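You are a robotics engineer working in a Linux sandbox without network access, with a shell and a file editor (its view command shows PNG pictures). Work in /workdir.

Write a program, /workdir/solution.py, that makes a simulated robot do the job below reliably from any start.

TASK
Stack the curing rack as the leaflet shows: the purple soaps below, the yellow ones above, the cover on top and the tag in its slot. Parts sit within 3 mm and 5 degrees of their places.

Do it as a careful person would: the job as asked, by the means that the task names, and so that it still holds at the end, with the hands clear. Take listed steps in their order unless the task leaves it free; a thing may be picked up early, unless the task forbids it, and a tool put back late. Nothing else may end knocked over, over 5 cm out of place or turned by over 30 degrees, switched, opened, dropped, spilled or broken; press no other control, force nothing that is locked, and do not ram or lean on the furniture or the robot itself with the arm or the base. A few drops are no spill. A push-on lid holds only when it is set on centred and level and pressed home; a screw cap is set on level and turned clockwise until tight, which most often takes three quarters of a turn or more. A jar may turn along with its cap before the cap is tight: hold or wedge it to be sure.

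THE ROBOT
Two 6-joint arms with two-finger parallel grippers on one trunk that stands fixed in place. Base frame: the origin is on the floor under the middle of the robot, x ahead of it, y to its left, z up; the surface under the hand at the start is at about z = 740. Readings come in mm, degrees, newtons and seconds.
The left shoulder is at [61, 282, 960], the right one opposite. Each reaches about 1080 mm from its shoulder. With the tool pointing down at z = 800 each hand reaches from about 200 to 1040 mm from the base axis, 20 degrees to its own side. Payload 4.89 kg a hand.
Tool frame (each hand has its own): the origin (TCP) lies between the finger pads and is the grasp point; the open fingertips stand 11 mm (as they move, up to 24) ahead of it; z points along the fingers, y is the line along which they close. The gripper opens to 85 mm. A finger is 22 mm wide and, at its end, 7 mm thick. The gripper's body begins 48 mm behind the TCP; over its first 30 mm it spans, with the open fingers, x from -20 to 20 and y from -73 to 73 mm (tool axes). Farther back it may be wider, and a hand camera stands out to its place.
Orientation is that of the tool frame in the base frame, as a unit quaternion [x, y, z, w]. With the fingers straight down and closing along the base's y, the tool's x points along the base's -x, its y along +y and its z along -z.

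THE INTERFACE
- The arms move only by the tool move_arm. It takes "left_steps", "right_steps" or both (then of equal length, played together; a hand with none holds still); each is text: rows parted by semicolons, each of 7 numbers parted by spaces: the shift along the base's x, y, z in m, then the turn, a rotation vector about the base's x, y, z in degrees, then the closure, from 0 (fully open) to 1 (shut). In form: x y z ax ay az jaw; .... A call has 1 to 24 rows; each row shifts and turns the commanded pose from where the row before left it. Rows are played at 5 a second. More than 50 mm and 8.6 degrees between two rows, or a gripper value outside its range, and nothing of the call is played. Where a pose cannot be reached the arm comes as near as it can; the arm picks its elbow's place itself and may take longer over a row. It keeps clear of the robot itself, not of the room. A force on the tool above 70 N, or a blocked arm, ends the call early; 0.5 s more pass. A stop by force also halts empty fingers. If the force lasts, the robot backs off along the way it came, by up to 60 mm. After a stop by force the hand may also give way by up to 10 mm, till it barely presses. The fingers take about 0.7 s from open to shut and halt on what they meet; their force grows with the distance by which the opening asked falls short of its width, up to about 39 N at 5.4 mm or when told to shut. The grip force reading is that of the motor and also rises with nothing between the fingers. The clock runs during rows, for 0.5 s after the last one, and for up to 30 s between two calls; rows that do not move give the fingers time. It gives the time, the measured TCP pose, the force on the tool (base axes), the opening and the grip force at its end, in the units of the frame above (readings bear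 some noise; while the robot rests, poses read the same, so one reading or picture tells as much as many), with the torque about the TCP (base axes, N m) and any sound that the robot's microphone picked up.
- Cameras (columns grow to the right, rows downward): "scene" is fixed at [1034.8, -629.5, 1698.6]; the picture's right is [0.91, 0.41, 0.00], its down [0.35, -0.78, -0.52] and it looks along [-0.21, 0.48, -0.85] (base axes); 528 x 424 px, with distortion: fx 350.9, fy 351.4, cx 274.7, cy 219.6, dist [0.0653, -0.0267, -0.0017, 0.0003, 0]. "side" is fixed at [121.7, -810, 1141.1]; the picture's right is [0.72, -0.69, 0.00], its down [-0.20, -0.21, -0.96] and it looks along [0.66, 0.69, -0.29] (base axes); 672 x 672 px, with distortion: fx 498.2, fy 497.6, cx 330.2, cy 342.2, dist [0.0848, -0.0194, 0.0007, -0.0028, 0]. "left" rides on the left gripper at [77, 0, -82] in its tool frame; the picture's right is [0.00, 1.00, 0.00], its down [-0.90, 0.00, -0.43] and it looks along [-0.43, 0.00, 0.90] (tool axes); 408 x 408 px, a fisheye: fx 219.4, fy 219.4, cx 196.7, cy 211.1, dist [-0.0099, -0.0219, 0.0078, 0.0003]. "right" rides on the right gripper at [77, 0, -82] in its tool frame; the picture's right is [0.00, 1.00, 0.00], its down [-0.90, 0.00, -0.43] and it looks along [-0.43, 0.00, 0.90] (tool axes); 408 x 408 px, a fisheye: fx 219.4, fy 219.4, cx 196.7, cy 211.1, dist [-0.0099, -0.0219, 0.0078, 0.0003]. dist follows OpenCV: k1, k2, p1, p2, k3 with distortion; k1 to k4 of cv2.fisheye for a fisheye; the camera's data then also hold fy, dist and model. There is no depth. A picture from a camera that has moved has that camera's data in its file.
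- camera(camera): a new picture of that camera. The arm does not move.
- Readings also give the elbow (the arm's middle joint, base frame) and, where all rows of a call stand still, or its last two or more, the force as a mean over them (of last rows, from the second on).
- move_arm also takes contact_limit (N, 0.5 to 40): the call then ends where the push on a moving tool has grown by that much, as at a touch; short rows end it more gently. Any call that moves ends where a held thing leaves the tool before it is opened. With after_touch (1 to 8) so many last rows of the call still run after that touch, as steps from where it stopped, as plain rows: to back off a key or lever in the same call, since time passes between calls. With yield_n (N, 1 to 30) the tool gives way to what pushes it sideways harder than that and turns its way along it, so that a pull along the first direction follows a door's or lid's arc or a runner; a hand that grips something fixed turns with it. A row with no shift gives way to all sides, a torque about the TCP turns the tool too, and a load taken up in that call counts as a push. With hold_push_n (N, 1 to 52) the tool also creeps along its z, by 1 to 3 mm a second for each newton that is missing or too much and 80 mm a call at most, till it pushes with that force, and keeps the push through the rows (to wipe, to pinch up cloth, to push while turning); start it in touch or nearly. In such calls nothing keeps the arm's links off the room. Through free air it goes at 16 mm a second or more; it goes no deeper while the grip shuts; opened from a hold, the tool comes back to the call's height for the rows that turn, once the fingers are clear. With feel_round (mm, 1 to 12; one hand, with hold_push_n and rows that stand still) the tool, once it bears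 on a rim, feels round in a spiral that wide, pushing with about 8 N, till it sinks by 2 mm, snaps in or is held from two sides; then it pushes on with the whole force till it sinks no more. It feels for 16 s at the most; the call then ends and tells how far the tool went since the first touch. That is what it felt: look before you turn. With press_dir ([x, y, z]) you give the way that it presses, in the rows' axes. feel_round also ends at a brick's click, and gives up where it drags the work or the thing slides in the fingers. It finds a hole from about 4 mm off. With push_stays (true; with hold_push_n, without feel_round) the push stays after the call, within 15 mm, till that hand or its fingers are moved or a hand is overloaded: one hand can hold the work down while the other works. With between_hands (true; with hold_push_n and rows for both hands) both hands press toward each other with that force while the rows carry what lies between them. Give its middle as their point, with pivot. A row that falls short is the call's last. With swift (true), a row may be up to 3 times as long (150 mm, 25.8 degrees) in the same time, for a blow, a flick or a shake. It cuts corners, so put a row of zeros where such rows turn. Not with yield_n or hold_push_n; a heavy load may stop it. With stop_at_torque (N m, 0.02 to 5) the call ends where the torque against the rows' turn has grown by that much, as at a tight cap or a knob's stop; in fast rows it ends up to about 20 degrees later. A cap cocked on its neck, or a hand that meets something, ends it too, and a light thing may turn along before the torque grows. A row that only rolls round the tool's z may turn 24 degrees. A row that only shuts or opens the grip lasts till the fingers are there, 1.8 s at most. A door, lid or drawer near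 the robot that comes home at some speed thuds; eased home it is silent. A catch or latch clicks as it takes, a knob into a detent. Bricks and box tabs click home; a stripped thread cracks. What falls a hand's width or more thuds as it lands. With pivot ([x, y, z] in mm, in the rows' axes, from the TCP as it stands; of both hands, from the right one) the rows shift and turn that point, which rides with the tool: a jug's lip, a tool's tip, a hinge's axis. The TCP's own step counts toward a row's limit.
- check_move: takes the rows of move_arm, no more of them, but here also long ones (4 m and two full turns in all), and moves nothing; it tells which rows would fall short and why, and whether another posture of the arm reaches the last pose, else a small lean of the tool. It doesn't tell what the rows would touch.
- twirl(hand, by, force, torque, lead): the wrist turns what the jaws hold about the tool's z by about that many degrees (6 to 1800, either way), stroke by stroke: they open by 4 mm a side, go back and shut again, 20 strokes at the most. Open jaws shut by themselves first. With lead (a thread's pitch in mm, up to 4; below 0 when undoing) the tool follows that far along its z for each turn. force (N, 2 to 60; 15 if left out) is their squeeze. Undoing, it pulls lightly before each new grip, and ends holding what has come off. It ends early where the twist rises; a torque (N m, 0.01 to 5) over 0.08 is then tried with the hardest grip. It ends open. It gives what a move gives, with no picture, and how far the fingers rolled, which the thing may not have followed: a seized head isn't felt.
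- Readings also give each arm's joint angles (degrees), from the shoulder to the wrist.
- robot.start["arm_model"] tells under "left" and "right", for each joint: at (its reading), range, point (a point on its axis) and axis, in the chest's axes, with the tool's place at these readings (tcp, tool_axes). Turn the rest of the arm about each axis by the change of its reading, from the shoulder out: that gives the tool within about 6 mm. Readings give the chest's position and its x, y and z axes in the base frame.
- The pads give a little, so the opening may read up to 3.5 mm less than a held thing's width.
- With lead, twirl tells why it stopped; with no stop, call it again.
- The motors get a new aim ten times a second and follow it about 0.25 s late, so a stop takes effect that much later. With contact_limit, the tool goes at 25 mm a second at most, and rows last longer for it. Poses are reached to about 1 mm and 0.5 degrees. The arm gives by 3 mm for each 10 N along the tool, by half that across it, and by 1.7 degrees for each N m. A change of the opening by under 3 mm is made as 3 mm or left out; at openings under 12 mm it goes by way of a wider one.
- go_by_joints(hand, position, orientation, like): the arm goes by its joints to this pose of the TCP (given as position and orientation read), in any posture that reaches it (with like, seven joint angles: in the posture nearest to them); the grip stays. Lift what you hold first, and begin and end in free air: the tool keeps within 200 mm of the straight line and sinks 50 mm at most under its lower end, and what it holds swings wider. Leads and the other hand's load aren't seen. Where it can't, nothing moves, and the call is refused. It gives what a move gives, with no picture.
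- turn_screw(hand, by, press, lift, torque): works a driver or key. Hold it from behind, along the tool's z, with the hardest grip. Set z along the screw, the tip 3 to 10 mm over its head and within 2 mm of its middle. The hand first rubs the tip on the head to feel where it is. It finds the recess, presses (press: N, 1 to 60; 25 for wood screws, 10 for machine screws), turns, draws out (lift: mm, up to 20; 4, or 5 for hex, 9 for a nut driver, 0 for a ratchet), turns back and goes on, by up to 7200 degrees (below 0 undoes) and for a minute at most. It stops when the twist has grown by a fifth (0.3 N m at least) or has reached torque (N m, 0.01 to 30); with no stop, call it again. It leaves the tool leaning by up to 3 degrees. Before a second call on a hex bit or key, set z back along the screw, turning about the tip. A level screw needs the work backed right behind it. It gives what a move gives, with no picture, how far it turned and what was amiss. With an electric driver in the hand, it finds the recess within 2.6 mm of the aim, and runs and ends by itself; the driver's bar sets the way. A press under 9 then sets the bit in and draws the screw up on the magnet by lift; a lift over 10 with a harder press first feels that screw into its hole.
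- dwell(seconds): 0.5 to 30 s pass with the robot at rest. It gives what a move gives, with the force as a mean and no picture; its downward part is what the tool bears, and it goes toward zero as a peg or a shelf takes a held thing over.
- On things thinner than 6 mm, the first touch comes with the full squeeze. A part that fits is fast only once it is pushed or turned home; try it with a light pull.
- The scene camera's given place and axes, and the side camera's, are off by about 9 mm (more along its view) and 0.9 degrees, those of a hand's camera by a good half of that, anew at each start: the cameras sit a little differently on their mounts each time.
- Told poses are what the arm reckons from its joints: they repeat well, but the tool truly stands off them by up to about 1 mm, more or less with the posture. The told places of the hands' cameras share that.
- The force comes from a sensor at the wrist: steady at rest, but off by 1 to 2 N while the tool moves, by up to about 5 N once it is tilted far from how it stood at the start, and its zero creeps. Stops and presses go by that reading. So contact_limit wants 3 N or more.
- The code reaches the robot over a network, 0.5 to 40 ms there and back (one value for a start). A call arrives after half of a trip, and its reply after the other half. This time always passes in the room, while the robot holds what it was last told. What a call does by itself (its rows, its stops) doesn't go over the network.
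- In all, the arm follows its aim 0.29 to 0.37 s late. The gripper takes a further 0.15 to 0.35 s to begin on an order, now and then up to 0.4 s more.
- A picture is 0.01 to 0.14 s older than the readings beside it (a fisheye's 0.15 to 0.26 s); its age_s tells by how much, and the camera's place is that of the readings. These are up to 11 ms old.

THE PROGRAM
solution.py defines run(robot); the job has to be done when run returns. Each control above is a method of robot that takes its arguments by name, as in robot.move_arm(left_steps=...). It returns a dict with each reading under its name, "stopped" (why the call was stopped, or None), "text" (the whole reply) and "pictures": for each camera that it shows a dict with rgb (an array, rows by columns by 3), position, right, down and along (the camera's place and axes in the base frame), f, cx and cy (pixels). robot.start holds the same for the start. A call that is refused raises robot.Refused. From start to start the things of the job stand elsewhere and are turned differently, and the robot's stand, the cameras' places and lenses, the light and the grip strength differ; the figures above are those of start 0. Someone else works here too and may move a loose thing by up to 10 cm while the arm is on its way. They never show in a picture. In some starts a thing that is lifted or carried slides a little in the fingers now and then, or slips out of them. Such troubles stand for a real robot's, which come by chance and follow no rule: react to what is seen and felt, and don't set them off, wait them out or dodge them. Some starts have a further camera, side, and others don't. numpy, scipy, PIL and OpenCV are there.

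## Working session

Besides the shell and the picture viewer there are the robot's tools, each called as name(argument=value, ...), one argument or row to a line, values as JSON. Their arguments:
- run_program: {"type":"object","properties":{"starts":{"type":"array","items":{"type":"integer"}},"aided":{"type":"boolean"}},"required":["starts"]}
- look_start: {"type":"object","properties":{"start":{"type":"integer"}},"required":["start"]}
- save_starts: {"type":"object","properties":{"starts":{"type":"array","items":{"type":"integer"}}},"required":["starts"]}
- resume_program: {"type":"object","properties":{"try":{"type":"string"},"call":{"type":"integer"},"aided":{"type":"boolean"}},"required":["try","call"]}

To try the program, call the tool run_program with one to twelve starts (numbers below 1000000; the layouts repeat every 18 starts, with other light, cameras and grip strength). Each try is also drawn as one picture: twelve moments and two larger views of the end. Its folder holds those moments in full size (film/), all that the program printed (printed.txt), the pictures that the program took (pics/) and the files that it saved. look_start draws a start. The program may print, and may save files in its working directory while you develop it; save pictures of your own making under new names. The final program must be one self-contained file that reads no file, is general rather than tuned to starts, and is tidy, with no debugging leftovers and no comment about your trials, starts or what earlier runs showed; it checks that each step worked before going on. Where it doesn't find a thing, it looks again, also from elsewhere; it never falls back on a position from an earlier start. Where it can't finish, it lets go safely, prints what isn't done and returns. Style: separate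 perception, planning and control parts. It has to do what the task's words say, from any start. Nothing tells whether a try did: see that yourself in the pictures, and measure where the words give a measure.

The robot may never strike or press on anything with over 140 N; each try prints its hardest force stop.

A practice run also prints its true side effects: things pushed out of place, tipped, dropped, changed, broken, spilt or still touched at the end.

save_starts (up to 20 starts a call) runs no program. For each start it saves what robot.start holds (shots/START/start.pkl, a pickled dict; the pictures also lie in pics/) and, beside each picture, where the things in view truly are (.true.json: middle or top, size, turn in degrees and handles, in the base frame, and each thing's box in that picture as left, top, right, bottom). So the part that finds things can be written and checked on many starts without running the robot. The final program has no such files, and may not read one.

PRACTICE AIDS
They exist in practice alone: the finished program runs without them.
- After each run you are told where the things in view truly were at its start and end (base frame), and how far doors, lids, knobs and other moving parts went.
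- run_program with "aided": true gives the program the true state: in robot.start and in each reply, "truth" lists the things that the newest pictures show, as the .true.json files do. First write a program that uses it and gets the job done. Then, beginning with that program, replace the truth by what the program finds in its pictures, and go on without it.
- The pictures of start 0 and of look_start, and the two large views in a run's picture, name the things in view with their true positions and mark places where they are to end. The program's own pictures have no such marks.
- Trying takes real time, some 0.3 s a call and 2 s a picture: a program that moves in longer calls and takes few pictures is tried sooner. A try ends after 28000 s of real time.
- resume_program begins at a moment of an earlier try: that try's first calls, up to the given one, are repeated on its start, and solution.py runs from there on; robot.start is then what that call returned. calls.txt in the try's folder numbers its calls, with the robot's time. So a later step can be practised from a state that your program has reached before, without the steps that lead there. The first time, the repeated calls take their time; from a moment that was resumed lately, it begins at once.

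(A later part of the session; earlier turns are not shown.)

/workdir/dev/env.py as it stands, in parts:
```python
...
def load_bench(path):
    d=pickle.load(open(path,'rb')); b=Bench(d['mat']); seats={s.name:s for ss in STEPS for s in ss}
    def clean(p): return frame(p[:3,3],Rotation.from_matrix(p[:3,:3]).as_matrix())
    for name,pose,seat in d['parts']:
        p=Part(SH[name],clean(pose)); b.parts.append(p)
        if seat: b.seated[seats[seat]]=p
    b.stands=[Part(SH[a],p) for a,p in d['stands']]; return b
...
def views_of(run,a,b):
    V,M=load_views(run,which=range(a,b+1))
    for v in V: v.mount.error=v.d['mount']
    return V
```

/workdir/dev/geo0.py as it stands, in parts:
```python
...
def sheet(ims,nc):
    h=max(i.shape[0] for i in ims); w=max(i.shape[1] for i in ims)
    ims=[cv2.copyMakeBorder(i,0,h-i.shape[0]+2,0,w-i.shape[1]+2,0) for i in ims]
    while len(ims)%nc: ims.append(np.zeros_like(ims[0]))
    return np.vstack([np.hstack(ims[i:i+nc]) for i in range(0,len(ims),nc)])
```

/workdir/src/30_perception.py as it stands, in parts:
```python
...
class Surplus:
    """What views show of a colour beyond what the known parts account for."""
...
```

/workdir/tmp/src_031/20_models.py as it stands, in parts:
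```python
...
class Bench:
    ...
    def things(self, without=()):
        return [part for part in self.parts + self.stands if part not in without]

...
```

```bash
cd /workdir && cat src/50_control.py src/60_job.py
```

```text
# ======================================================================================
# Control: one arm's motions and pictures
# ======================================================================================

class Arm:
    """Moves one hand, keeps track of its commanded pose and takes its pictures."""

    MOST_ROWS = 24

    def __init__(self, robot, hand):
        self.robot, self.hand, self.readings = robot, hand, robot.start
        chest = frame(robot.start["chest position"], np.array(robot.start["chest axes"], float).T)
        self.kinematics = Kinematics(robot.start["arm_model"][hand], chest)
        self.mount = Mount()
        self.aim = self.tool
        self.closure = float(np.clip(1 - self.opening / FULL_OPENING, 0, 1))
        self.load, self.grip = None, None

    def reading(self, name):
        return np.array(self.readings[f"{self.hand}_{name}"], float)

    @property
    def tool(self):
        return frame(self.reading("position"), Rotation.from_quat(self.reading("orientation")).as_matrix())

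    @property
    def opening(self):
        return float(self.reading("grip_width"))

    @property
    def shut(self):
        """Whether the fingers have closed on nothing."""
        return self.opening < 0.8

    def carry(self, part):
        """From now on the part goes with the hand, as it lies in it now."""
        self.load, self.grip = part, None if part is None else inverse(self.tool) @ part.pose

    def play(self, poses, **options):
        """Plays a row for each pose, more for a long step. Returns why the robot stopped early, or None."""
        steps = []
        for last, pose in zip([self.aim] + poses, poses):
            shift, spin = difference(last, pose)
            count = 1 + int(max(norm(shift) / 48, norm(spin) / 8.4))
            steps += [(shift / count, spin / count)] * count
        for first in range(0, len(steps), self.MOST_ROWS):
            rows, aim = [], self.aim
            for shift, spin in steps[first:first + self.MOST_ROWS]:
                rows.append(" ".join(f"{value:.6f}" for value in (*shift / 1000, *spin, self.closure)))
                aim = moved(aim, shift, spin)
            try:
                self.readings = self.robot.move_arm(**{f"{self.hand}_steps": ";".join(rows)}, **options)
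            except self.robot.Refused as refusal:
                raise Trouble(f"a move of the {self.hand} arm was refused: {refusal}")
            shift, spin = difference(aim, self.tool)
            stopped = self.readings["stopped"] or ("it fell short" if norm(shift) > 8 or norm(spin) > 4 else None)
            self.aim = self.tool if stopped else aim
            if self.load is not None:
                self.load.pose = self.tool @ self.grip
                if self.shut:
                    raise Trouble(f"the {self.load.shape.name} slipped out of the fingers")
            if stopped:
                return stopped
        return None

    def follow(self, legs):
        """Travels along legs of closely spaced poses, easing in and out of each."""
        poses, last = [], self.aim
        for leg in legs:
            marks = [last] + leg
            count = int(np.ceil(len(leg) * (0.85 if self.load is None else 1.2))) + 1
            for share in np.linspace(0, 1, count + 1)[1:]:
                along = len(leg) * (1 - np.cos(np.pi * share)) / 2
                n = min(int(along), len(leg) - 1)
                poses.append(between(marks[n], marks[n + 1], along - n))
            last = leg[-1]
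            poses.append(last)
        return self.play(poses + [last] * 2)

    def slide(self, goal, step=12.0, limit=None):
        """Goes straight to a pose, so many mm a row; with a limit it stops at a touch of that force."""
        shift, spin = difference(self.aim, goal)
        count = max(1, int(np.ceil(max(norm(shift) / step, norm(spin) / 3))))
        poses = [between(self.aim, goal, share) for share in np.linspace(0, 1, count + 1)[1:]]
        return self.play(poses + [goal] * 2, **({} if limit is None else {"contact_limit": limit}))

    def trim(self, goal):
        """Takes out what the arm has fallen short of a pose."""
        shift, spin = difference(self.tool, goal)
        if norm(shift) > 0.35 or norm(spin) > 0.25:
            self.play([moved(self.aim, shift, spin)] * 3)

    def set_opening(self, opening):
        self.closure = float(np.clip((FULL_OPENING - opening) / 85.6, 0, 1)) if opening > 0 else 1.0
        self.play([self.aim] * 5)

    def holding_at(self, pose, shift=(0, 0, 0)):
        """The pose of the tool that brings its load to a pose, or to a shift from there."""
        return moved(pose, shift) @ inverse(self.grip)

    def view(self):
        picture = self.robot.camera(camera=self.hand)["pictures"][self.hand]
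        return View(picture, self.mount, self.tool, self.opening)


class Crew:
    """Gets the two arms about among the things on the bench."""

    def __init__(self, arms, bench):
        self.arms, self.bench = arms, bench

    def other(self, arm):
        return next(other for other in self.arms.values() if other is not arm)

    def nearer(self, point):
        return min(self.arms.values(), key=lambda arm: norm((arm.kinematics.shoulder - point)[:2]))

    def space(self, arm):
        other = self.other(arm)
        obstacles = Boxes.join([self.bench.obstacles([arm.load]), other.kinematics.body(other.tool, other.opening)])
        load = None if arm.load is None else arm.load.shape.hull.at(arm.grip)
        return Space(arm.kinematics, obstacles, gripper(round(arm.opening)), load)

    def way(self, arm, goal):
        """The legs of a free way to a pose, if need be by the arm's parking pose; None where there is none."""
        space, floor = self.space(arm), self.bench.safe_height()
        legs = space.way(arm.aim, goal, floor)
        if legs is None:
            home = parking(arm.kinematics, self.bench)
            out, back = space.way(arm.aim, home, floor), space.way(home, goal, floor)
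            legs = None if out is None or back is None else out + back
        return legs

    def travel(self, arm, goal, legs=None):
        legs = legs or self.way(arm, goal)
        if legs is None:
            raise Trouble(f"the {arm.hand} arm has no free way")
        stopped = arm.follow(legs) if legs else None
        if stopped:
            raise Trouble(f"the {arm.hand} arm was stopped on its way: {stopped}")

    @staticmethod
    def slide(arm, goal, **options):
        stopped = arm.slide(goal, **options)
        if stopped:
            raise Trouble(f"the {arm.hand} hand was stopped: {stopped}")

    def withdraw(self, arm):
        """Lifts a hand out from between the things."""
        space, up = self.space(arm), lifting_way(arm.aim)
        least = space.above(arm.aim, self.bench.safe_height() + 20) - arm.aim[2, 3]
        rises = (rise for rise in range(0, 150, 10) if rise >= least and space.gap(moved(arm.aim, rise * up)) >= 15)
        rise = next(rises, 100)
        if rise:
            arm.slide(moved(arm.aim, rise * up), step=8)

    def park(self, arm):
        pose = parking(arm.kinematics, self.bench)
        if max(map(norm, difference(arm.aim, pose))) > 10:
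            self.travel(arm, pose)

    def look(self, arm, eye, target, **options):
        """A view of a target from about a place, or None where the arm has no such viewpoint."""
        pose = viewpoint(self.space(arm), arm.aim, eye, target, **options)
        legs = None if pose is None else self.way(arm, pose)
        if legs is None:
            return None
        self.travel(arm, pose, legs)
        return arm.view()


# ======================================================================================
# Control: looking round, taking and placing, and the job as a whole
# ======================================================================================

def locate_mat(robot, arms):
    """The mat's pose from the first pictures, else from new ones with the hands tilted this way and that."""
    pictures = robot.start["pictures"]
    views = [View(picture, arms[name].mount, arms[name].tool) if name in HANDS else View(picture, Mount())
             for name, picture in pictures.items()]
    for spin in (25 * X, -25 * X, -25 * Y, 25 * Y):
        pose = find_mat(views)
        if pose is not None:
            return pose
        for arm in arms.values():
            home = arm.aim
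            arm.slide(moved(home, spin=spin))
            views.append(arm.view())
            arm.slide(home)
    return find_mat(views)


class Lookout:
    """Takes the pictures that keep the belief about the bench true."""

    def __init__(self, crew):
        self.crew, self.bench = crew, crew.bench
        self.rounds = itertools.count()
        self.doubted = []

    def survey(self):
        """Views of the whole bench; each time they are taken from other places than the time before."""
        crew, mat, views = self.crew, self.bench.mat.pose, []
        height = max([290] + [part.top - mat[2, 3] + 170 for part in self.bench.parts])
        ys, rows = [((400, 240, 80, -80, -240, -400), ((-230, -90), (40, 60))),
                    ((460, 320, 160, 10, -160, -320, -480), ((-40, -130), (110, 160)))][next(self.rounds) % 2]
        stations = [((x, y, height), (aim, 0.95 * y, 0)) for n, y in enumerate(ys) for x, aim in rows[::(-1) ** n]]
        for arm in crew.arms.values():
            mine = [(apply(mat, eye), apply(mat, target)) for eye, target in stations
                    if crew.nearer(apply(mat, (0, eye[1], 0))) is arm]
            if mine:
                crew.park(crew.other(arm))
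            views += filter(None, (crew.look(arm, eye, target) for eye, target in mine))
        return views

    def calibrate(self, arm, base, views):
        """Looks at the base with the hand turned this way and that, to learn how its camera sits."""
        self.crew.park(self.crew.other(arm))
        more = []
        for twist in (-120, -75, -30, 15, 60, 105):
            eye = base.position + turn(twist * Z) @ (-70 if twist % 2 else -20, 0, 230)
            more += filter(None, [self.crew.look(arm, eye, base.position, twists=(twist, twist - 20, twist + 20))])
        own = best_views(base, more + [view for view in views if view.mount is arm.mount], 10)
        arm.mount.calibrated = len(own) > 4 and calibrate(arm.mount, Part(BASE, base.pose), own) > 0.6
        return more

    def get_acquainted(self):
        """Calibrates the hands' cameras and finds the kit; it looks again while anything is lacking."""
        bench = self.bench
        for _ in range(3):
            views = self.survey()
            used = [arm for arm in self.crew.arms.values() if any(view.mount is arm.mount for view in views)]
            raw = [arm for arm in used if not arm.mount.calibrated]
            if raw:
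                bench.parts, bench.stands = [], []
                for pose in proposals(BASE, volume_over(bench, views))[:1]:
                    for arm in raw:
                        views += self.calibrate(arm, Part(BASE, pose), views)
                follow_mat(bench, views)
            take_stock(bench, views)
            if not bench.lacking() and all(arm.mount.calibrated for arm in used):
                return

    def look_round(self):
        """Finds everything anew; it looks a second time, from elsewhere, if anything is lacking."""
        for _ in range(2):
            take_stock(self.bench, self.survey())
            if not self.bench.lacking():
                return

    def follow(self, part, seen):
        if not seen.plausible:
            raise Trouble(f"the {part.shape.name} is not where it was")
        self.bench.shift(part, seen.pose)

    def check_part(self, part, view, doubt):
        """Measures where a loose part lies, which is known to within about so many mm."""
        self.follow(part, sight_near(part, view, self.bench.things(), doubt))

    def check_rack(self, deck, view):
        """Measures where the rack stands, if the view shows enough of its top deck."""
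        if len(visible_edges(deck, view, self.bench.things())[0]) > 90:
            self.follow(deck, sight(deck, [view], self.bench.things(), (2.5, 2.5, 0.5, 0.05, 0.05, 1)))

    def check_surroundings(self, view, without):
        """Makes sure that no loose thing near the hand has been moved."""
        for part in self.bench.loose():
            near = norm((part.position - view.tool[:3, 3])[:2]) < 220
            if near and part not in self.doubted + [without] and gone(part, [view], self.bench.things()):
                self.doubted.append(part)
                raise Trouble(f"a {part.shape.name} nearby has been moved")

    def check_load(self, arm, view):
        """Measures how the part lies in the hand. The tag held by its faces shows too little of itself for that."""
        part = arm.load
        if arm.opening > 5:
            seen = sight_in_hand(part, view, self.bench.things())
            if seen.colour < 0.2:
                raise Trouble(f"the {part.shape.name} can't be made out in the hand")
            part.pose = seen.pose
            arm.carry(part)

    def check_seated(self, part, arm):
        """Makes sure that a part which has been let go sits where it should."""
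        view = arm.view()
        seen = sight(part, [view], self.bench.things(), (2, 2, 2, 2, 2, 2))
        if seen.convincing and astray(part, seen.pose):
            part.pose = seen.pose
            raise Trouble(f"the {part.shape.name} sits off its place")
        if not seen.convincing and seen.colour < 0.5:
            raise Trouble(f"the {part.shape.name} did not stay in its place")

    def review(self, seats):
        """Looks at the rack from both sides of its front, and makes sure that these seats are still filled."""
        crew, base, views = self.crew, self.bench.base, []
        arm, top = crew.nearer(base.position), self.bench.top_deck().top - base.position[2]
        crew.park(crew.other(arm))
        for side in (1, -1):
            eye, target = apply(base.pose, [(-170, 110 * side, top / 2 + 190), (0, 20 * side, top / 2 + 20)])
            views += filter(None, [crew.look(arm, eye, target)])
        follow_rack(self.bench, views)
        for seat in review_seats(self.bench, views, seats):
            raise Trouble(f"the seat of {seat.name} is not filled as it should be")


class Job:
    """Takes the parts and sets them in their places, and recovers from what goes wrong."""

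    TOUCH = 6.0
    PATIENCE = 6

    def __init__(self, arms, bench):
        self.arms, self.bench = arms, bench
        self.crew = Crew(arms, bench)
        self.lookout = Lookout(self.crew)
        self.origin, self.tried, self.reviewed = None, [], False

    def approach(self, arm, part, hold):
        """Brings the open hand over a part. False where it lies too far from the plan for that hold."""
        crew, planned = self.crew, part.pose

        def as_planned():
            distance, angle = misfit(part, planned)
            return distance < 4.5 and angle < 2.5

        if arm.opening < FULL_OPENING - 3:
            arm.set_opening(FULL_OPENING)
        crew.travel(arm, over_part(crew.space(arm), self.bench, part, hold.tool))
        view = arm.view()
        self.lookout.check_part(part, view, 4.0)
        self.lookout.check_surroundings(view, part)
        if not as_planned():
            return False
        if hold.opening < arm.opening - 3:
            arm.set_opening(hold.opening)
        crew.travel(arm, clear_of(part, part.pose @ inverse(planned) @ hold.tool, 8))
        self.lookout.check_part(part, arm.view(), 2.0)
        return as_planned()

    def grasp(self, arm, part, hold):
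        """Goes down over a part, shuts the fingers, which centre it between them, and lifts it."""
        nominal = inverse(hold.tool) @ hold.pose
        goal, thin = part.pose @ inverse(nominal), lies_thin(part.shape, part.pose)
        self.crew.slide(arm, moved(goal, 3 * thin * Z), step=4, limit=self.TOUCH + 2)
        if thin:
            arm.slide(moved(goal, -8 * Z), step=1, limit=self.TOUCH - 2)
            arm.slide(moved(arm.aim, (fingertip(arm.opening) - fingertip(hold.grasp.width)) * goal[:3, 2]))
        shift, spin = difference(nominal, inverse(arm.tool) @ part.pose)
        arm.set_opening(0)
        width = arm.opening
        if arm.shut or not -3.5 < width - hold.grasp.width < 2.5:
            arm.set_opening(hold.opening)
            raise Trouble(f"the fingers closed to {width} mm on the {part.shape.name}")
        arm.load, arm.grip = part, moved(nominal, shift * (1, 0, 1), spin * (0, 1, 0))
        self.origin = hold._replace(pose=arm.tool @ arm.grip)
        self.crew.slide(arm, lifted(arm.aim), step=5)

    def lower(self, arm, pose, depth, offsets, leeway):
        """Lowers the load till it touches, at each offset from a pose in turn. True once it has gone in."""
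        for offset in offsets:
            above = arm.holding_at(pose, offset + (depth + 3) * Z)
            self.crew.slide(arm, above, step=3, limit=self.TOUCH + 2)
            arm.trim(above)
            arm.slide(moved(arm.aim, -(depth + 6) * Z), step=1.5, limit=self.TOUCH)
            height = arm.load.position[2] - pose[2, 3]
            if height < leeway:
                return True
            self.crew.slide(arm, moved(arm.aim, (depth + 3 - height) * Z), step=3)
        return False

    def gauge(self, arm, pose, depth):
        """Touches the tag down on the rim beside its slot, to learn how far it has slid down in the fingers."""
        tag, above = arm.load, arm.holding_at(pose, SLOT_RIM * pose[:3, 0] + (depth + 18) * Z)
        self.crew.slide(arm, above, step=4, limit=self.TOUCH + 2)
        if arm.slide(moved(above, -24 * Z), step=1.5, limit=self.TOUCH) is None:
            raise Trouble("the tag meets nothing beside its slot")
        tag.pose = moved(tag.pose, (pose[2, 3] + depth - 0.5 - tag.position[2]) * Z)
        arm.carry(tag)
        self.crew.slide(arm, moved(arm.aim, 6 * Z), step=3)

    def release(self, arm, pose, opening):
        part = arm.load
        arm.carry(None)
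        arm.set_opening(opening)
        part.pose = pose
        self.crew.slide(arm, clear_of(part, arm.aim, 20), step=6)

    def seat(self, arm, seat, facing, opening):
        """Brings the load over its seat, lines it up by sight and feels it in."""
        crew, lookout, part, deck = self.crew, self.lookout, arm.load, self.bench.deck_of(seat)

        def place():
            return self.bench.place_of(seat) @ facing

        def look(first=False):
            view = arm.view()
            lookout.check_load(arm, view)
            if first or part.shape is not COVER:
                lookout.check_rack(deck, view)

        crew.travel(arm, over_seat(crew.space(arm), self.bench, seat, arm.holding_at(place())))
        look(first=True)
        crew.travel(arm, arm.holding_at(place(), (seat.depth + 18) * Z))
        if part.shape is TAG:
            self.gauge(arm, place(), seat.depth)
        for offsets, leeway in probes(part.shape, place()):
            crew.slide(arm, arm.holding_at(place(), (seat.depth + 6) * Z), step=4, limit=self.TOUCH + 2)
            look()
            if self.lower(arm, place(), seat.depth, offsets, leeway):
                break
        else:
            raise Trouble(f"the {part.shape.name} does not go in")
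        self.release(arm, place(), opening)
        lookout.check_seated(part, arm)
        self.bench.seated[seat] = part

    def set_down(self, arm, pose, opening):
        """Sets the load down on the bench, or back into its holder, and lets go when it bears on something."""
        holder = any(norm(stand.position - pose[:3, 3]) < 10 for stand in self.bench.stands)
        depth, inside = HOLDER_DEPTH if holder else 0.0, False
        self.crew.travel(arm, arm.holding_at(pose, (depth + 30) * Z))
        with contextlib.suppress(Trouble):
            self.lookout.check_load(arm, arm.view())
            inside = holder and any(self.lower(arm, pose, depth, *probe) for probe in probes(arm.load.shape, pose)[1:])
        if not inside:
            arm.slide(arm.holding_at(pose, 12 * Z), step=4, limit=self.TOUCH)
            arm.slide(arm.holding_at(pose, -12 * Z), step=1.5, limit=self.TOUCH)
        self.release(arm, pose, opening)

    def step(self):
        """Makes one move towards filling the seats that are next."""
        seats = self.bench.waiting()
        if seats[0].shape in DECKS and not self.reviewed:
            self.lookout.review(self.bench.open_seats())
            self.reviewed = True
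        kinematics = {hand: arm.kinematics for hand, arm in self.arms.items()}
        usable = [hand for hand, arm in self.arms.items() if arm.mount.calibrated]
        move = Planner(self.bench, kinematics, usable, self.tried).next_move(seats) if self.bench.base else None
        if move is None:
            raise Trouble(f"no {seats[0].shape.name} can be brought to its place")
        arm = self.arms[move.pick.hand]
        self.crew.park(self.crew.other(arm))
        self.tried.append(move.pick)
        if self.approach(arm, move.part, move.pick):
            self.grasp(arm, move.part, move.pick)
            facing = inverse(move.place.pose) @ move.place.tool @ inverse(move.pick.tool) @ move.pick.pose
            if move.seat:
                self.seat(arm, move.seat, facing, move.place.opening)
            else:
                self.set_down(arm, move.place.pose @ facing, move.place.opening)
        self.tried.pop()

    def free_hands(self):
        """Puts back what a hand still holds, and lifts the hands clear."""
        for arm in self.arms.values():
            if arm.load is not None and not arm.shut:
                with contextlib.suppress(Trouble):
                    self.crew.withdraw(arm)
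                    self.set_down(arm, self.origin.pose, self.origin.opening)
            if arm.load is not None and not arm.shut:
                with contextlib.suppress(Trouble):
                    arm.slide(moved(arm.aim, (BENCH_HEIGHT - arm.aim[2, 3]) * Z), step=3, limit=self.TOUCH)
                    self.release(arm, arm.load.pose, self.origin.opening)
            if arm.load is not None:
                self.bench.forget(arm.load)
                arm.carry(None)
            self.crew.withdraw(arm)
            if arm.opening < FULL_OPENING - 3:
                arm.set_opening(FULL_OPENING)

    def work(self):
        """Fills seat after seat, till all are filled or too many moves in a row have brought no progress."""
        prepare, most, futile = self.lookout.get_acquainted, 0, 0
        while self.bench.waiting() and futile < self.PATIENCE:
            try:
                if prepare:
                    prepare()
                    prepare = None
                self.step()
                if not self.bench.waiting():
                    self.lookout.review(STEPS[0] + STEPS[-1])
                futile += 0.25
            except Trouble as trouble:
                print(f"Trouble: {trouble}.")
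                futile += 1
                self.free_hands()
                prepare, self.reviewed = prepare or self.lookout.look_round, False
            if len(self.bench.seated) > most:
                most, futile = len(self.bench.seated), 0
                self.lookout.doubted, self.tried, self.reviewed = [], [], False


def run(robot):
    arms = {hand: Arm(robot, hand) for hand in HANDS}
    empty = [seat for seats in STEPS for seat in seats]
    try:
        mat = locate_mat(robot, arms)
        if mat is None:
            raise Trouble("the mat with the kit is not in sight")
        job = Job(arms, Bench(mat))
        try:
            job.work()
        finally:
            empty = [seat for seat in empty if seat not in job.bench.seated]
        for arm in arms.values():
            job.crew.park(arm)
    except Trouble as trouble:
        print(f"Trouble: {trouble}.")
    print("Not done: " + ", ".join(seat.name for seat in empty) + "." if empty else "The rack is stacked.")
```

```bash
cd /workdir && cat dev/t48.py dev/env.py dev/tail.py dev/brief.sh dev/ed.py
```

```text
exec(open('dev/env.py').read())
cases=[('031_start63',26,39),('031_start63',40,51),('031_start64',26,39),('031_start64',40,51),('031_start66',26,39),('031_start56',92,102),('031_start56',103,116),('031_start61',77,90),('031_start61',91,102),('031_start50',78,91),('031_start50',92,103),('031_start58',106,119),('031_start58',135,148),('031_start53',108,121),('031_start53',122,133)]
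for run,a,z in cases[int(sys.argv[1])::2]:
    b=load_bench(f'runs/{run}/b{a:03d}_after.pkl'); V=views_of(run,a,z)
    for shape,count in b.lacking().items():
        t=time.time(); S=Surplus(V,b.things()+[b.mat],shape.key); t1=time.time(); P=tumbled_proposals(shape,S,b.mat); t2=time.time()
        R=[sight_tumbled(Part(shape,p),V,b.things()) for p in P[:6]]
        print(run[4:],a,shape.name,count,len(P),'t',round(t1-t),round(t2-t1),round(time.time()-t2))
        for p,s in sorted(zip(P,R),key=lambda r:-r[1].merit)[:count+1]: print('    ',s.pose[:3,3].round(),s.pose[2,:3],f'e{s.edges:.2f} c{s.colour:.2f} n{s.count}',s.convincing,'from %.0f/%.0f'%misfit(Part(shape,p),s.pose))
        best=max(R,key=lambda s:s.merit,default=None)
        if best and best.convincing: b.parts.append(Part(shape,best.pose))
import sys,time,glob,pickle,json
sys.path.insert(0,'dev')
for f in sorted(glob.glob('src/*.py')): exec(compile(open(f).read(),f,'exec'))
import geo0 as g
np.set_printoptions(suppress=True,precision=2,linewidth=170)
def start(n): return pickle.load(open(f'shots/{n}/start.pkl','rb'))
def truth(n):
    out={}
    for f in glob.glob(f'shots/{n}/pics/*.true.json'):
        for t in json.load(open(f))['things']: out[(t['name'],tuple(t['centre']))]=t
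    return list(out.values())
def toolpose(s,h): return frame(s[h+'_position'],Rotation.from_quat(s[h+'_orientation']).as_matrix())
def start_views(s):
    out={}
    for c,p in s['pictures'].items():
        v=View(p,Mount(),toolpose(s,c) if c in HANDS else None); v.rgb=p['rgb']; out[c]=v
    return out
def kit_frame(n):
    T=truth(n); P=np.array([t['centre'] for t in T if t['name']=='rack post'])
    d=np.linalg.svd(P[:,:2]-P[:,:2].mean(0))[2][0]; d=d*np.sign(d[1]); yaw=heading(d)-90
    b=[t for t in T if 'base' in t['name']][0]['centre']
    R=turn(yaw*Z); L=(P-b)@R; y0=L[:,1].max()-260 if np.sum(L[:,1]>0)==4 else L[:,1].min()+260
    return frame(np.array([b[0],b[1],749])+R@[L[:,0].mean()+124,y0,0],R)
def load_views(run,mounts=None,which=None):
    mounts=mounts or {h:Mount() for h in HANDS}; out=[]
    for f in sorted(glob.glob(f'runs/{run}/v*.pkl')):
        n=int(f[-7:-4])
        if which is not None and n not in which: continue
        d=pickle.load(open(f,'rb')); v=View(d['picture'],mounts[d['hand']],d['tool'],d['opening']); v.rgb=d['picture']['rgb']; v.hand=d['hand']; v.n=n; v.d=d; out.append(v)
    return out,mounts
def draw(v,parts,others=None,scale=2,gain=1.5,crop=None):
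    im=cv2.resize(np.clip(v.rgb[...,::-1]*gain,0,255).astype(np.uint8),None,fx=scale,fy=scale,interpolation=cv2.INTER_CUBIC)
    for p in parts:
        loc=visible_edges(p,v,others if others is not None else parts)[0]
        for u in v.project(apply(p.pose,loc)): cv2.circle(im,tuple(np.rint((u+.5)*scale-.5).astype(int)),0,(0,255,0),-1)
    if crop is not None:
        c=(v.project(crop[0][None])[0]*scale).astype(int); r=crop[1]*scale; im=cv2.copyMakeBorder(im,r,r,r,r,0)[c[1]:c[1]+2*r,c[0]:c[0]+2*r]
    return im
def compare(n,parts):
    errs=[]
    for t in truth(n%18):
        sh={'curing rack base':BASE,'rack post':POST,'fresh lavender soap':PURPLE_SOAP,'fresh lemongrass soap':YELLOW_SOAP}.get(t['name'])
        if sh is None: continue
        c=[p for p in parts if p.shape is sh]
        if not c: errs.append((sh.name,None)); continue
        mid=lambda p: apply(p.pose,(-1,0,17)) if sh is BASE else p.position
        p=min(c,key=lambda p:norm(mid(p)-t['centre'])); errs.append((sh.name,mid(p)-t['centre']))
    return errs
def found(n):
    d=pickle.load(open(f'tmp/found{n}.pkl','rb')); M={h:Mount() for h in HANDS}
    for h in HANDS: M[h].error=d['mounts'][h]
    S={s.name:s for s in KIT}
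    return d['mat'],[Part(S[a],p) for a,p in d['parts']],M
SH={s.name:s for s in (*KIT,TAG_HOLDER,POST_HOLDER)}
def load_sight(run,n,name):
    V,M=load_views(run,which=[n]); v=V[0]; v.mount.error=v.d['mount']
    d=pickle.load(open(glob.glob(f'runs/{run}/s{n:03d}_{name}*.pkl')[0],'rb'))
    return v,Part(SH[d['part'][0]],d['part'][1]),Part(SH[d['part'][0]],d['part'][2]),[Part(SH[a],p) for a,p in d['things']],d
def load_bench(path):
    d=pickle.load(open(path,'rb')); b=Bench(d['mat']); seats={s.name:s for ss in STEPS for s in ss}
    def clean(p): return frame(p[:3,3],Rotation.from_matrix(p[:3,:3]).as_matrix())
    for name,pose,seat in d['parts']:
        p=Part(SH[name],clean(pose)); b.parts.append(p)
        if seat: b.seated[seats[seat]]=p
    b.stands=[Part(SH[a],p) for a,p in d['stands']]; return b
def kin(n):
    s=start(n%18); chest=frame(s['chest position'],np.array(s['chest axes']).T)
    return {h:Kinematics(s['arm_model'][h],chest) for h in HANDS}
def views_of(run,a,b):
    V,M=load_views(run,which=range(a,b+1))
    for v in V: v.mount.error=v.d['mount']
    return V


# ---- dev logging ----
import pickle as _pk, time as _tm, sys as _sys, traceback as _tb, builtins as _bi
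np.set_printoptions(suppress=True,precision=2,linewidth=200)
_n=[len(__import__('glob').glob('v*.pkl'))]; _calls=[0]; _t0=_tm.time(); _deep=[0]
def _log(*a):
    with open('log.txt','a') as f: _bi.print(*a,file=f)
def print(*a):
    _bi.print(f'[{_calls[0]}]',*a); _log(f'!!! [{_calls[0]}]',*a)
def _v(self):
    reply = self.robot.camera(camera=self.hand); picture=reply["pictures"][self.hand]; _calls[0]+=1
    _pk.dump(dict(truth=reply.get('truth'),picture=picture,hand=self.hand,tool=self.tool,opening=self.opening,mount=self.mount.error.copy(),clock=self.readings['clock']),open(f'v{_n[0]:03d}.pkl','wb'))
    v=View(picture, self.mount, self.tool, self.opening); v.n=_n[0]; _n[0]+=1
    return v
Arm.view=_v
_sight=sight; _k=[0]
def sight(part,views,others,spread,axes=np.eye(3)):
    r=_sight(part,views,others,spread,axes); d=difference(part.pose,r.pose)
    if len(views)==1 and not _deep[0]:
        view=views[0]
        _log(f'     v{view.n} {part.shape.name}: e{r.edges:.2f} c{r.colour:.2f} n{r.count}',axes.T@d[0],axes.T@d[1])
        _pk.dump(dict(part=(part.shape.name,part.pose,r.pose),things=[(p.shape.name,p.pose) for p in others if p is not part],spread=spread,axes=axes),open(f's{view.n:03d}_{part.shape.name.split()[0]}.pkl','wb'))
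    return r
_sih=sight_in_hand
def sight_in_hand(part,view,others):
    r=_sih(part,view,others); d=difference(part.pose,r.pose); axes=view.tool[:3,:3]
    _log(f'     v{view.n} hand {part.shape.name}: e{r.edges:.2f} c{r.colour:.2f} n{r.count}','' if r.pose is part.pose else f'SLID {axes.T@d[0]} {axes.T@d[1]}')
    _pk.dump(dict(part=(part.shape.name,part.pose,r.pose),things=[(p.shape.name,p.pose) for p in others if p is not part],axes=axes),open(f's{view.n:03d}_hand.pkl','wb'))
    return r
_gone=gone
def gone(part,views,others):
    on,b=colour_shown(part,views,others); l=np.mean(on or [0])-np.mean(b or [0])
    if len(on)>=80 and l<0.5: _log(f'     gone? v{views[0].n} {part.shape.name} {part.position.round()} n{len(on)} l{l:.2f}')
    return _gone(part,views,others)
def _dump(bench,name):
    inv={id(p):s.name for s,p in bench.seated.items()}
    _pk.dump(dict(mat=bench.mat.pose,parts=[(p.shape.name,p.pose,inv.get(id(p))) for p in bench.parts],stands=[(p.shape.name,p.pose) for p in bench.stands]),open(name,'wb'))
_ts=take_stock
def take_stock(bench,views):
    before={id(p):(p,p.pose) for p in bench.parts}; _dump(bench,f'b{views[0].n:03d}_before.pkl')
    _deep[0]+=1; _ts(bench,views); _deep[0]-=1
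    _dump(bench,f'b{views[0].n:03d}_after.pkl')
    _log(f'stock [{_calls[0]}] v{views[0].n}-{views[-1].n} lacking',{s.name:c for s,c in bench.lacking().items()},'stands',len(bench.stands))
    if before:
        for p,pose in before.values():
            if p not in bench.parts: _log('   lost',p.shape.name,pose[:3,3].round())
            elif norm(p.position-pose[:3,3])>3: _log('   shifted',p.shape.name,pose[:3,3].round(),(p.position-pose[:3,3]).round(1))
        for p in bench.parts:
            if id(p) not in before: _log('   new',p.shape.name,p.position.round(),p.pose[2,:3])
_rs=review_seats
def review_seats(bench,views,seats):
    _dump(bench,f'r{views[0].n:03d}.pkl'); line=[]
    for seat in seats:
        part=bench.seated[seat]; sh=best_views(part,views); s=_sight(part,sh,bench.things(),(3,)*6); line.append(f'{seat.name[:1]}{seat.name[-1]} e{s.edges:.2f} c{s.colour:.2f} n{s.count} %.1f/%.1f'%misfit(part,s.pose))
    _deep[0]+=1; r=_rs(bench,views,seats); _deep[0]-=1
    _log(f'review v{views[0].n}',[s.name for s in r],' | '.join(line)); return r
_cal=calibrate
def calibrate(mount,part,views):
    r=_cal(mount,part,views); _log('calibrated',round(r,2),len(views),mount.error); return r
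_nm=Planner.next_move
def _next(self,seats):
    t=_tm.process_time(); _dump(self.bench,f'p{_n[0]:03d}.pkl'); m=_nm(self,seats)
    if m: _log(f'move [{_calls[0]}] t{_tm.time()-_t0:.0f}',m.part.shape.name,m.part.position.round(),m.seat and m.seat.name,m.pick.hand,m.pick.grasp.width,m.pick.tool[:3,2],m.place.tool[:3,2],f'cpu{_tm.process_time()-t:.0f}')
    return m
Planner.next_move=_next
_lower=Job.lower
def _lo(self,arm,pose,depth,offsets,leeway):
    for o in offsets:
        _h[0]=None; r=_lower(self,arm,pose,depth,[o],leeway); _log('   lower',o.round(1),r,'at',None if _h[0] is None else _h[0][0]-pose[:3,3],_h[0] and _h[0][1],'w',arm.opening)
        if r: return True
    return False
Job.lower=_lo
_h=[None]; _slide=Arm.slide
def _sl(self,goal,step=12.0,limit=None):
    r=_slide(self,goal,step,limit)
    if step==1.5 and self.load is not None: _h[0]=(self.load.position.copy(),self.reading('ft_force'))
    return r
Arm.slide=_sl
_fh=Job.free_hands
def _free(self):
    _dump(self.bench,f'f{_calls[0]:04d}.pkl')
    for a in self.arms.values(): _log('   hand',a.hand,a.tool[:3,3].round(1),a.tool[:3,2],a.tool[:3,1],a.opening,a.load and a.load.shape.name)
    _pk.dump({h:(a.tool,a.opening,a.grip) for h,a in self.arms.items()},open(f'h{_calls[0]:04d}.pkl','wb'))
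    _fh(self)
Job.free_hands=_free
_run=run; _inj=dict(at=None,rng=None,count=0,rows=0)
_grasp=Job.grasp
def _gr(self,arm,part,hold):
    _inj['at']=None; _grasp(self,arm,part,hold)
    if _inj['rng'] is not None:
        n=_inj.setdefault(part.shape.name,0); p=INJECT.get(part.shape.name,INJECT['*']); p=p[min(n,len(p)-1)]; _inj[part.shape.name]+=1
        if _inj['rng'].random()<p: _inj.update(at=_inj['rng'].random(),arm=arm)
Job.grasp=_gr
_follow=Arm.follow
def _fo(self,legs):
    if _inj['at'] is None or self.load is None: return _follow(self,legs)
    poses=[]; play=self.play; self.play=lambda p,**k: poses.extend(p); _follow(self,legs); del self.play
    k=max(1,int(_inj['at']*(len(poses)-2))); _inj['at']=None; name=self.load.shape.name
    self.play(poses[:k]); c=self.closure; _log('DROP',name,'from',self.load.position.round(),'row',k,'of',len(poses))
    self.closure=max(0,1-(self.opening+14)/85.3); self.play(poses[k:k+2]+poses[k:k+2][-1:]*4); self.closure=1.0; self.play([self.aim]*5)
    return 'dropped'
Arm.follow=_fo
INJECT=@@INJECT@@
def run(robot):
    if 'truth' in robot.start: _inj['rng']=np.random.default_rng(int(abs(robot.start['pictures']['scene']['position'][0])*1000)+INJECT.get('seed',0))
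    class R:
        start=robot.start; Refused=robot.Refused
        def camera(s,**k): return robot.camera(**k)
        def move_arm(s,**k):
            r=robot.move_arm(**k); _calls[0]+=1
            if r['stopped'] and 'as much as was asked' not in r['stopped']: _log(f'   stop [{_calls[0]}]',r['stopped'][:200])
            for line in r['text'].split('\n'):
                if 'heard' in line: _log(f'   sound [{_calls[0]}]',line[line.index('heard'):][:120])
            return r
    try: _run(R())
    except Exception: print(_tb.format_exc())
    _log('end',_calls[0],round(_tm.time()-_t0))
#!/bin/bash
# brief log: moves, slides, failed lowers, troubles
for r in "$@"; do echo "== $r"; grep -E "^(move|!!!|stock|calib|end|   (lost|new|shifted|stop|sound))|SLID|False|gone\?" runs/$r/log.txt | sed -E 's/ +/ /g; s/\[ /[/g; s/ cpu[0-9]+//' | cut -c1-150; done
def sub(path, old, new, count=1):
    path={'G':'src/10_geometry.py','M':'src/20_models.py','P':'src/30_perception.py','L':'src/40_planning.py','C':'src/50_control.py','J':'src/60_job.py','T':'dev/tail.py'}.get(path,path)
    s=open(path).read(); assert s.count(old)==1 or (count>1 and old in s), (path, s.count(old), old[:60]); open(path,'w').write(s.replace(old,new,count))
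def block(path, start, end, new):
    path={'G':'src/10_geometry.py','M':'src/20_models.py','P':'src/30_perception.py','L':'src/40_planning.py','C':'src/50_control.py','J':'src/60_job.py','T':'dev/tail.py'}.get(path,path)
    s=open(path).read(); a=s.index(start); b=s.index(end,a) if end else len(s); open(path,'w').write(s[:a]+new+s[b:])
```

```bash
cd /workdir && for r in runs/029_* runs/030_* runs/025_*; do echo "== $r"; grep -h "Trouble\|Not done\|stacked" $r/printed.txt | cut -c1-160; done
```

```text
== runs/029_start36
[522] The rack is stacked.
== runs/029_start41
[323] Trouble: the tray slipped out of the fingers.
[640] The rack is stacked.
== runs/029_start50
[503] The rack is stacked.
== runs/029_start51
[543] The rack is stacked.
== runs/029_start52
[539] The rack is stacked.
== runs/029_start53
[559] The rack is stacked.
== runs/029_start55
[558] The rack is stacked.
== runs/029_start57
[293] Trouble: the post slipped out of the fingers.
[592] The rack is stacked.
== runs/029_start62
[585] The rack is stacked.
== runs/030_start56
[9] Trouble: the left arm was stopped on its way: it fell short.
[135] Trouble: the tag does not go in.
[185] Trouble: the left arm was stopped on its way: it fell short.
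[222] Trouble: the left arm was stopped on its way: it fell short.
[259] Trouble: the left arm was stopped on its way: it fell short.
[296] Trouble: the left arm was stopped on its way: it fell short.
[297] Trouble: the left arm was stopped on its way: it fell short.
[297] Not done: tag, purple soap 1, purple soap 2, purple soap 3, purple soap 4, lower post 1, lower post 2, lower post 3, lower post 4, tray, yellow soap 1, ye
== runs/030_start58
[509] The rack is stacked.
== runs/030_start60
[341] Trouble: the tray slipped out of the fingers.
[593] Trouble: the post slipped out of the fingers.
[678] The rack is stacked.
== runs/030_start61
[555] Trouble: the cover is not where it was.
[633] The rack is stacked.
== runs/030_start63
[64] Trouble: the tag is not where it was.
[629] The rack is stacked.
== runs/030_start64
[61] Trouble: the tag is not where it was.
[633] The rack is stacked.
== runs/030_start65
[545] The rack is stacked.
== runs/030_start66
[195] Trouble: the purple soap does not go in.
[605] Trouble: the cover slipped out of the fingers.
[650] Trouble: the right arm was stopped on its way: stopped in row 15 (right hand): the held thing left the tool; the commanded pose is now the measured one.
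[722] The rack is stacked.
== runs/030_start67
[565] The rack is stacked.
== runs/025_start43
[65] Trouble: the tag slipped out of the fingers.
[623] The rack is stacked.
== runs/025_start44
[353] Trouble: the yellow soap is not where it was.
[435] Trouble: the right hand was stopped: stopped in row 7 (right hand): the force on the tool changed by as much as was asked; the commanded pose now lies on 
[473] Trouble: the right hand was stopped: stopped in row 7 (right hand): the force on the tool changed by as much as was asked; the commanded pose now lies on 
[514] Trouble: the right hand was stopped: stopped in row 7 (right hand): the force on the tool changed by as much as was asked; the commanded pose now lies on 
[552] Trouble: the right hand was stopped: stopped in row 6 (right hand): the force on the tool changed by as much as was asked; the commanded pose now lies on 
[593] Trouble: the right hand was stopped: stopped in row 7 (right hand): the force on the tool changed by as much as was asked; the commanded pose now lies on 
[631] Trouble: the right hand was stopped: stopped in row 7 (right hand): the force on the tool changed by as much as was asked; the commanded pose now lies on 
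[634] Not done: yellow soap 2, upper post 1, upper post 2, upper post 3, upper post 4, cover.
== runs/025_start45
[400] Trouble: the yellow soap is not where it was.
[438] Trouble: the yellow soap is not where it was.
[496] Trouble: the yellow soap is not where it was.
[532] Trouble: the yellow soap is not where it was.
[694] Trouble: the seat of yellow soap 1 is not filled as it should be.
[754] Trouble: the seat of yellow soap 1 is not filled as it should be.
[812] Trouble: the seat of yellow soap 1 is not filled as it should be.
[871] Trouble: the seat of yellow soap 1 is not filled as it should be.
[929] Trouble: the seat of yellow soap 1 is not filled as it should be.
[931] Not done: yellow soap 1, cover.
== runs/025_start46
[332] Trouble: the right hand was stopped: stopped in row 14 (right hand): the force on the tool changed by as much as was asked; the commanded pose now lies on
[604] The rack is stacked.
== runs/025_start48
[314] Trouble: the right hand was stopped: stopped in row 14 (right hand): the force on the tool changed by as much as was asked; the commanded pose now lies on
[573] The rack is stacked.
== runs/025_start49
[273] Trouble: the post slipped out of the fingers.
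[363] Trouble: the right hand was stopped: stopped in row 14 (right hand): the force on the tool changed by as much as was asked; the commanded pose now lies on
[671] Trouble: the cover does not go in.
[761] The rack is stacked.
```

```bash
cd /workdir && (timeout 560 python3 dev/t48.py 0 > tmp/o1.txt 2>&1 & timeout 560 python3 dev/t48.py 1 > tmp/o2.txt 2>&1; wait); cat tmp/o1.txt tmp/o2.txt; cat dev/best.py dev/crop.py
```

```text
start63 26 tag 1 16 t 2 3 5
     [797. -28. 782.] [-1.    0.02  0.07] e0.77 c0.94 n835 True from 1/5
     [797. -27. 782.] [ 1.   -0.02  0.06] e0.77 c0.94 n834 True from 2/4
start64 26 tag 1 9 t 2 2 2
     [842.  38. 962.] [0.34 0.89 0.31] e0.36 c0.47 n33 True from 2/2
     [843.  39. 960.] [-0.42 -0.7   0.57] e0.32 c0.44 n65 True from 0/1
start66 26 tag 1 16 t 1 2 2
     [823. -44. 911.] [ 0.59  0.8  -0.06] e0.28 c0.30 n236 False from 1/2
     [819. -45. 902.] [-0.64  0.77  0.06] e0.25 c0.29 n251 False from 2/2
start56 103 purple soap 1 16 t 1 7 5
     [634. 429. 783.] [-0.01 -0.05  1.  ] e0.48 c0.81 n756 True from 4/6
     [635. 428. 768.] [-0.   -0.28  0.96] e0.52 c0.71 n582 True from 15/15
start61 91 purple soap 1 16 t 1 5 5
     [758.  11. 800.] [0.   0.01 1.  ] e0.84 c0.93 n1032 True from 2/4
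     [758.  11. 800.] [-0.   -0.01  1.  ] e0.84 c0.92 n1032 True from 5/3
start50 92 purple soap 1 16 t 1 4 6
     [746.  98. 811.] [ 0.01 -0.   -1.  ] e0.80 c0.85 n1231 True from 4/4
     [746.  98. 811.] [0.01 0.   1.  ] e0.80 c0.85 n1231 True from 11/4
start58 135 tray 1 16 t 1 4 9
     [ 458. -396.  796.] [-0.91  0.01  0.42] e0.10 c0.16 n1818 False from 2/0
     [519. 146. 868.] [0.79 0.45 0.42] e0.13 c-0.00 n1707 False from 2/1
start53 122 tray 1 16 t 1 5 6
     [ 526. -347.  743.] [ 0.32 -0.94  0.09] e0.55 c0.03 n794 False from 1/1
     [574. -50. 730.] [-0.08 -0.99 -0.08] e0.49 c-0.15 n944 False from 15/2
start53 122 post 3 16 t 1 3 2
     [538. 102. 775.] [ 0.06 -0.04 -1.  ] e0.40 c0.53 n299 False from 2/1
     [536.  96. 797.] [ 0.07 -0.01  1.  ] e0.35 c0.52 n253 False from 3/3
     [ 529. -187.  865.] [ 0.17 -0.65 -0.74] e0.28 c0.63 n202 False from 4/2
     [536. 101. 808.] [0.13 0.38 0.92] e0.28 c0.52 n179 False from 2/2
start63 40 tag 1 16 t 2 4 5
     [796. -28. 781.] [-1.   -0.    0.02] e0.71 c0.94 n849 True from 1/4
     [796. -28. 781.] [-1.    0.    0.04] e0.70 c0.94 n850 True from 2/16
start64 40 tag 1 16 t 1 2 3
     [635.  85. 951.] [ 0.5  -0.75 -0.43] e0.61 c0.69 n93 True from 2/5
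     [746.  33. 790.] [ 0.02  0.17 -0.99] e0.64 c0.50 n599 True from 3/10
start56 92 purple soap 1 16 t 1 5 5
     [628. 434. 799.] [ 0.01  0.77 -0.64] e0.80 c0.94 n969 True from 13/10
     [635. 428. 786.] [-0.   -0.3  -0.95] e0.41 c0.77 n753 False from 11/12
start61 77 purple soap 1 16 t 1 5 5
     [759.  11. 800.] [0. 0. 1.] e0.85 c0.95 n1088 True from 12/13
     [759.  11. 800.] [0. 0. 1.] e0.85 c0.95 n1088 True from 12/12
start50 78 purple soap 1 16 t 1 4 5
     [745.  97. 811.] [-0.01  0.01 -1.  ] e0.83 c0.83 n999 True from 12/16
     [745.  98. 811.] [ 0.01 -0.01 -1.  ] e0.83 c0.81 n1024 True from 14/18
start58 106 tray 1 16 t 1 5 9
     [ 484. -416.  737.] [0.29 0.89 0.35] e0.09 c0.25 n2158 False from 2/0
     [ 434. -310.  749.] [ 0.88 -0.47 -0.05] e0.09 c0.19 n3250 False from 0/0
start58 106 post 1 16 t 1 4 3
     [592. 312. 900.] [ 0.65  0.2  -0.74] e0.19 c0.44 n269 False from 1/1
     [560.  36. 864.] [-0.35  0.86 -0.38] e0.19 c0.35 n412 False from 2/3
start53 108 tray 1 16 t 1 6 12
     [ 431. -351.  749.] [ 0.43 -0.54  0.72] e0.09 c0.21 n2185 False from 0/0
     [ 429. -457.  724.] [ 0.58 -0.19  0.79] e0.06 c0.27 n2945 False from 1/0
start53 108 post 3 16 t 1 3 1
     [593. 275. 875.] [0.73 0.53 0.43] e0.19 c0.46 n284 False from 4/3
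     [576. 266. 852.] [-0.27 -0.96  0.12] e0.16 c0.37 n304 False from 3/1
     [574. 268. 867.] [ 0.55  0.8  -0.24] e0.14 c0.40 n307 False from 1/2
     [560. 131. 845.] [ 0.78 -0.22 -0.59] e0.15 c0.25 n376 False from 2/1
# best.py scale radius  run:a:b:x,y,z[:k] ... : the k views of a..b that show a point best
exec(open('dev/env.py').read())
sc=float(sys.argv[1]); r=int(sys.argv[2]); ims=[]
for a in sys.argv[3:]:
    run,n0,n1,P,*k=a.split(':'); P=np.array(P.split(','),float); V=[v for v in views_of(run,int(n0),int(n1)) if v.covers(P[None],8)[0]]
    V.sort(key=lambda v:norm(v.project(P[None])[0]-(200,160))+norm(v.eye-P)/3)
    for v in V[:int(k[0]) if k else 1]:
        g_=min(2.5,130/np.median(v.rgb.max(2)))
        im=cv2.resize(np.clip(v.rgb[...,::-1]*g_,0,255).astype(np.uint8),None,fx=sc,fy=sc,interpolation=cv2.INTER_CUBIC)
        c=(v.project(P[None])[0]*sc).astype(int); R=int(r*sc); im=cv2.copyMakeBorder(im,R,R,R,R,0)[c[1]:c[1]+2*R,c[0]:c[0]+2*R].copy()
        cv2.putText(im,f'{run[9:]} v{v.n}',(4,14),0,.5,(0,255,255),1); ims.append(im)
cv2.imwrite('tmp/a.png',g.sheet(ims,min(len(ims),max(1,1400//ims[0].shape[1]))))
# crop.py scale radius x,y,z run:n ...  : raw crops round a point
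exec(open('dev/env.py').read())
sc=float(sys.argv[1]); r=int(sys.argv[2]); ims=[]
for a in sys.argv[3:]:
    if ':' not in a: P=np.array(a.split(','),float); continue
    run,n=a.split(':'); v=views_of(run,int(n),int(n))[0]
    g_=min(2.5,130/np.median(v.rgb.max(2)))
    im=cv2.resize(np.clip(v.rgb[...,::-1]*g_,0,255).astype(np.uint8),None,fx=sc,fy=sc,interpolation=cv2.INTER_CUBIC)
    c=(v.project(P[None])[0]*sc).astype(int); R=int(r*sc); im=cv2.copyMakeBorder(im,R,R,R,R,0)[c[1]:c[1]+2*R,c[0]:c[0]+2*R].copy()
    cv2.putText(im,a[4:],(4,14),0,.45,(0,255,255),1); ims.append(im)
cv2.imwrite('tmp/a.png',g.sheet(ims,min(len(ims),max(1,1400//ims[0].shape[1]))))
```

```bash
cd /workdir && cat > dev/t49.py <<'E'
exec(open('dev/env.py').read())
run,a,z,col=sys.argv[1],int(sys.argv[2]),int(sys.argv[3]),int(sys.argv[4])
b=load_bench(f'runs/{run}/b{a:03d}_after.pkl'); V=views_of(run,a,z)
S=Surplus(V,b.things()+[b.mat],col); ims=[]
for v,l in S.layers:
    g_=min(2.5,130/np.median(v.rgb.max(2))); im=np.clip(v.rgb[...,::-1]*g_,0,255).astype(np.uint8)
    m=(l[...,0]*l[...,1]>0.2); im=im.copy(); im[m]=(0.4*im[m]+0.6*np.array([255,255,0])).astype(np.uint8)
    cv2.putText(im,str(v.n),(4,14),0,.5,(0,255,255),1); ims.append(cv2.resize(im,(340,340)))
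cv2.imwrite('tmp/a.png',g.sheet(ims,5))
E
python3 dev/t49.py 031_start53 108 121 0
```

```text
(no output)
```

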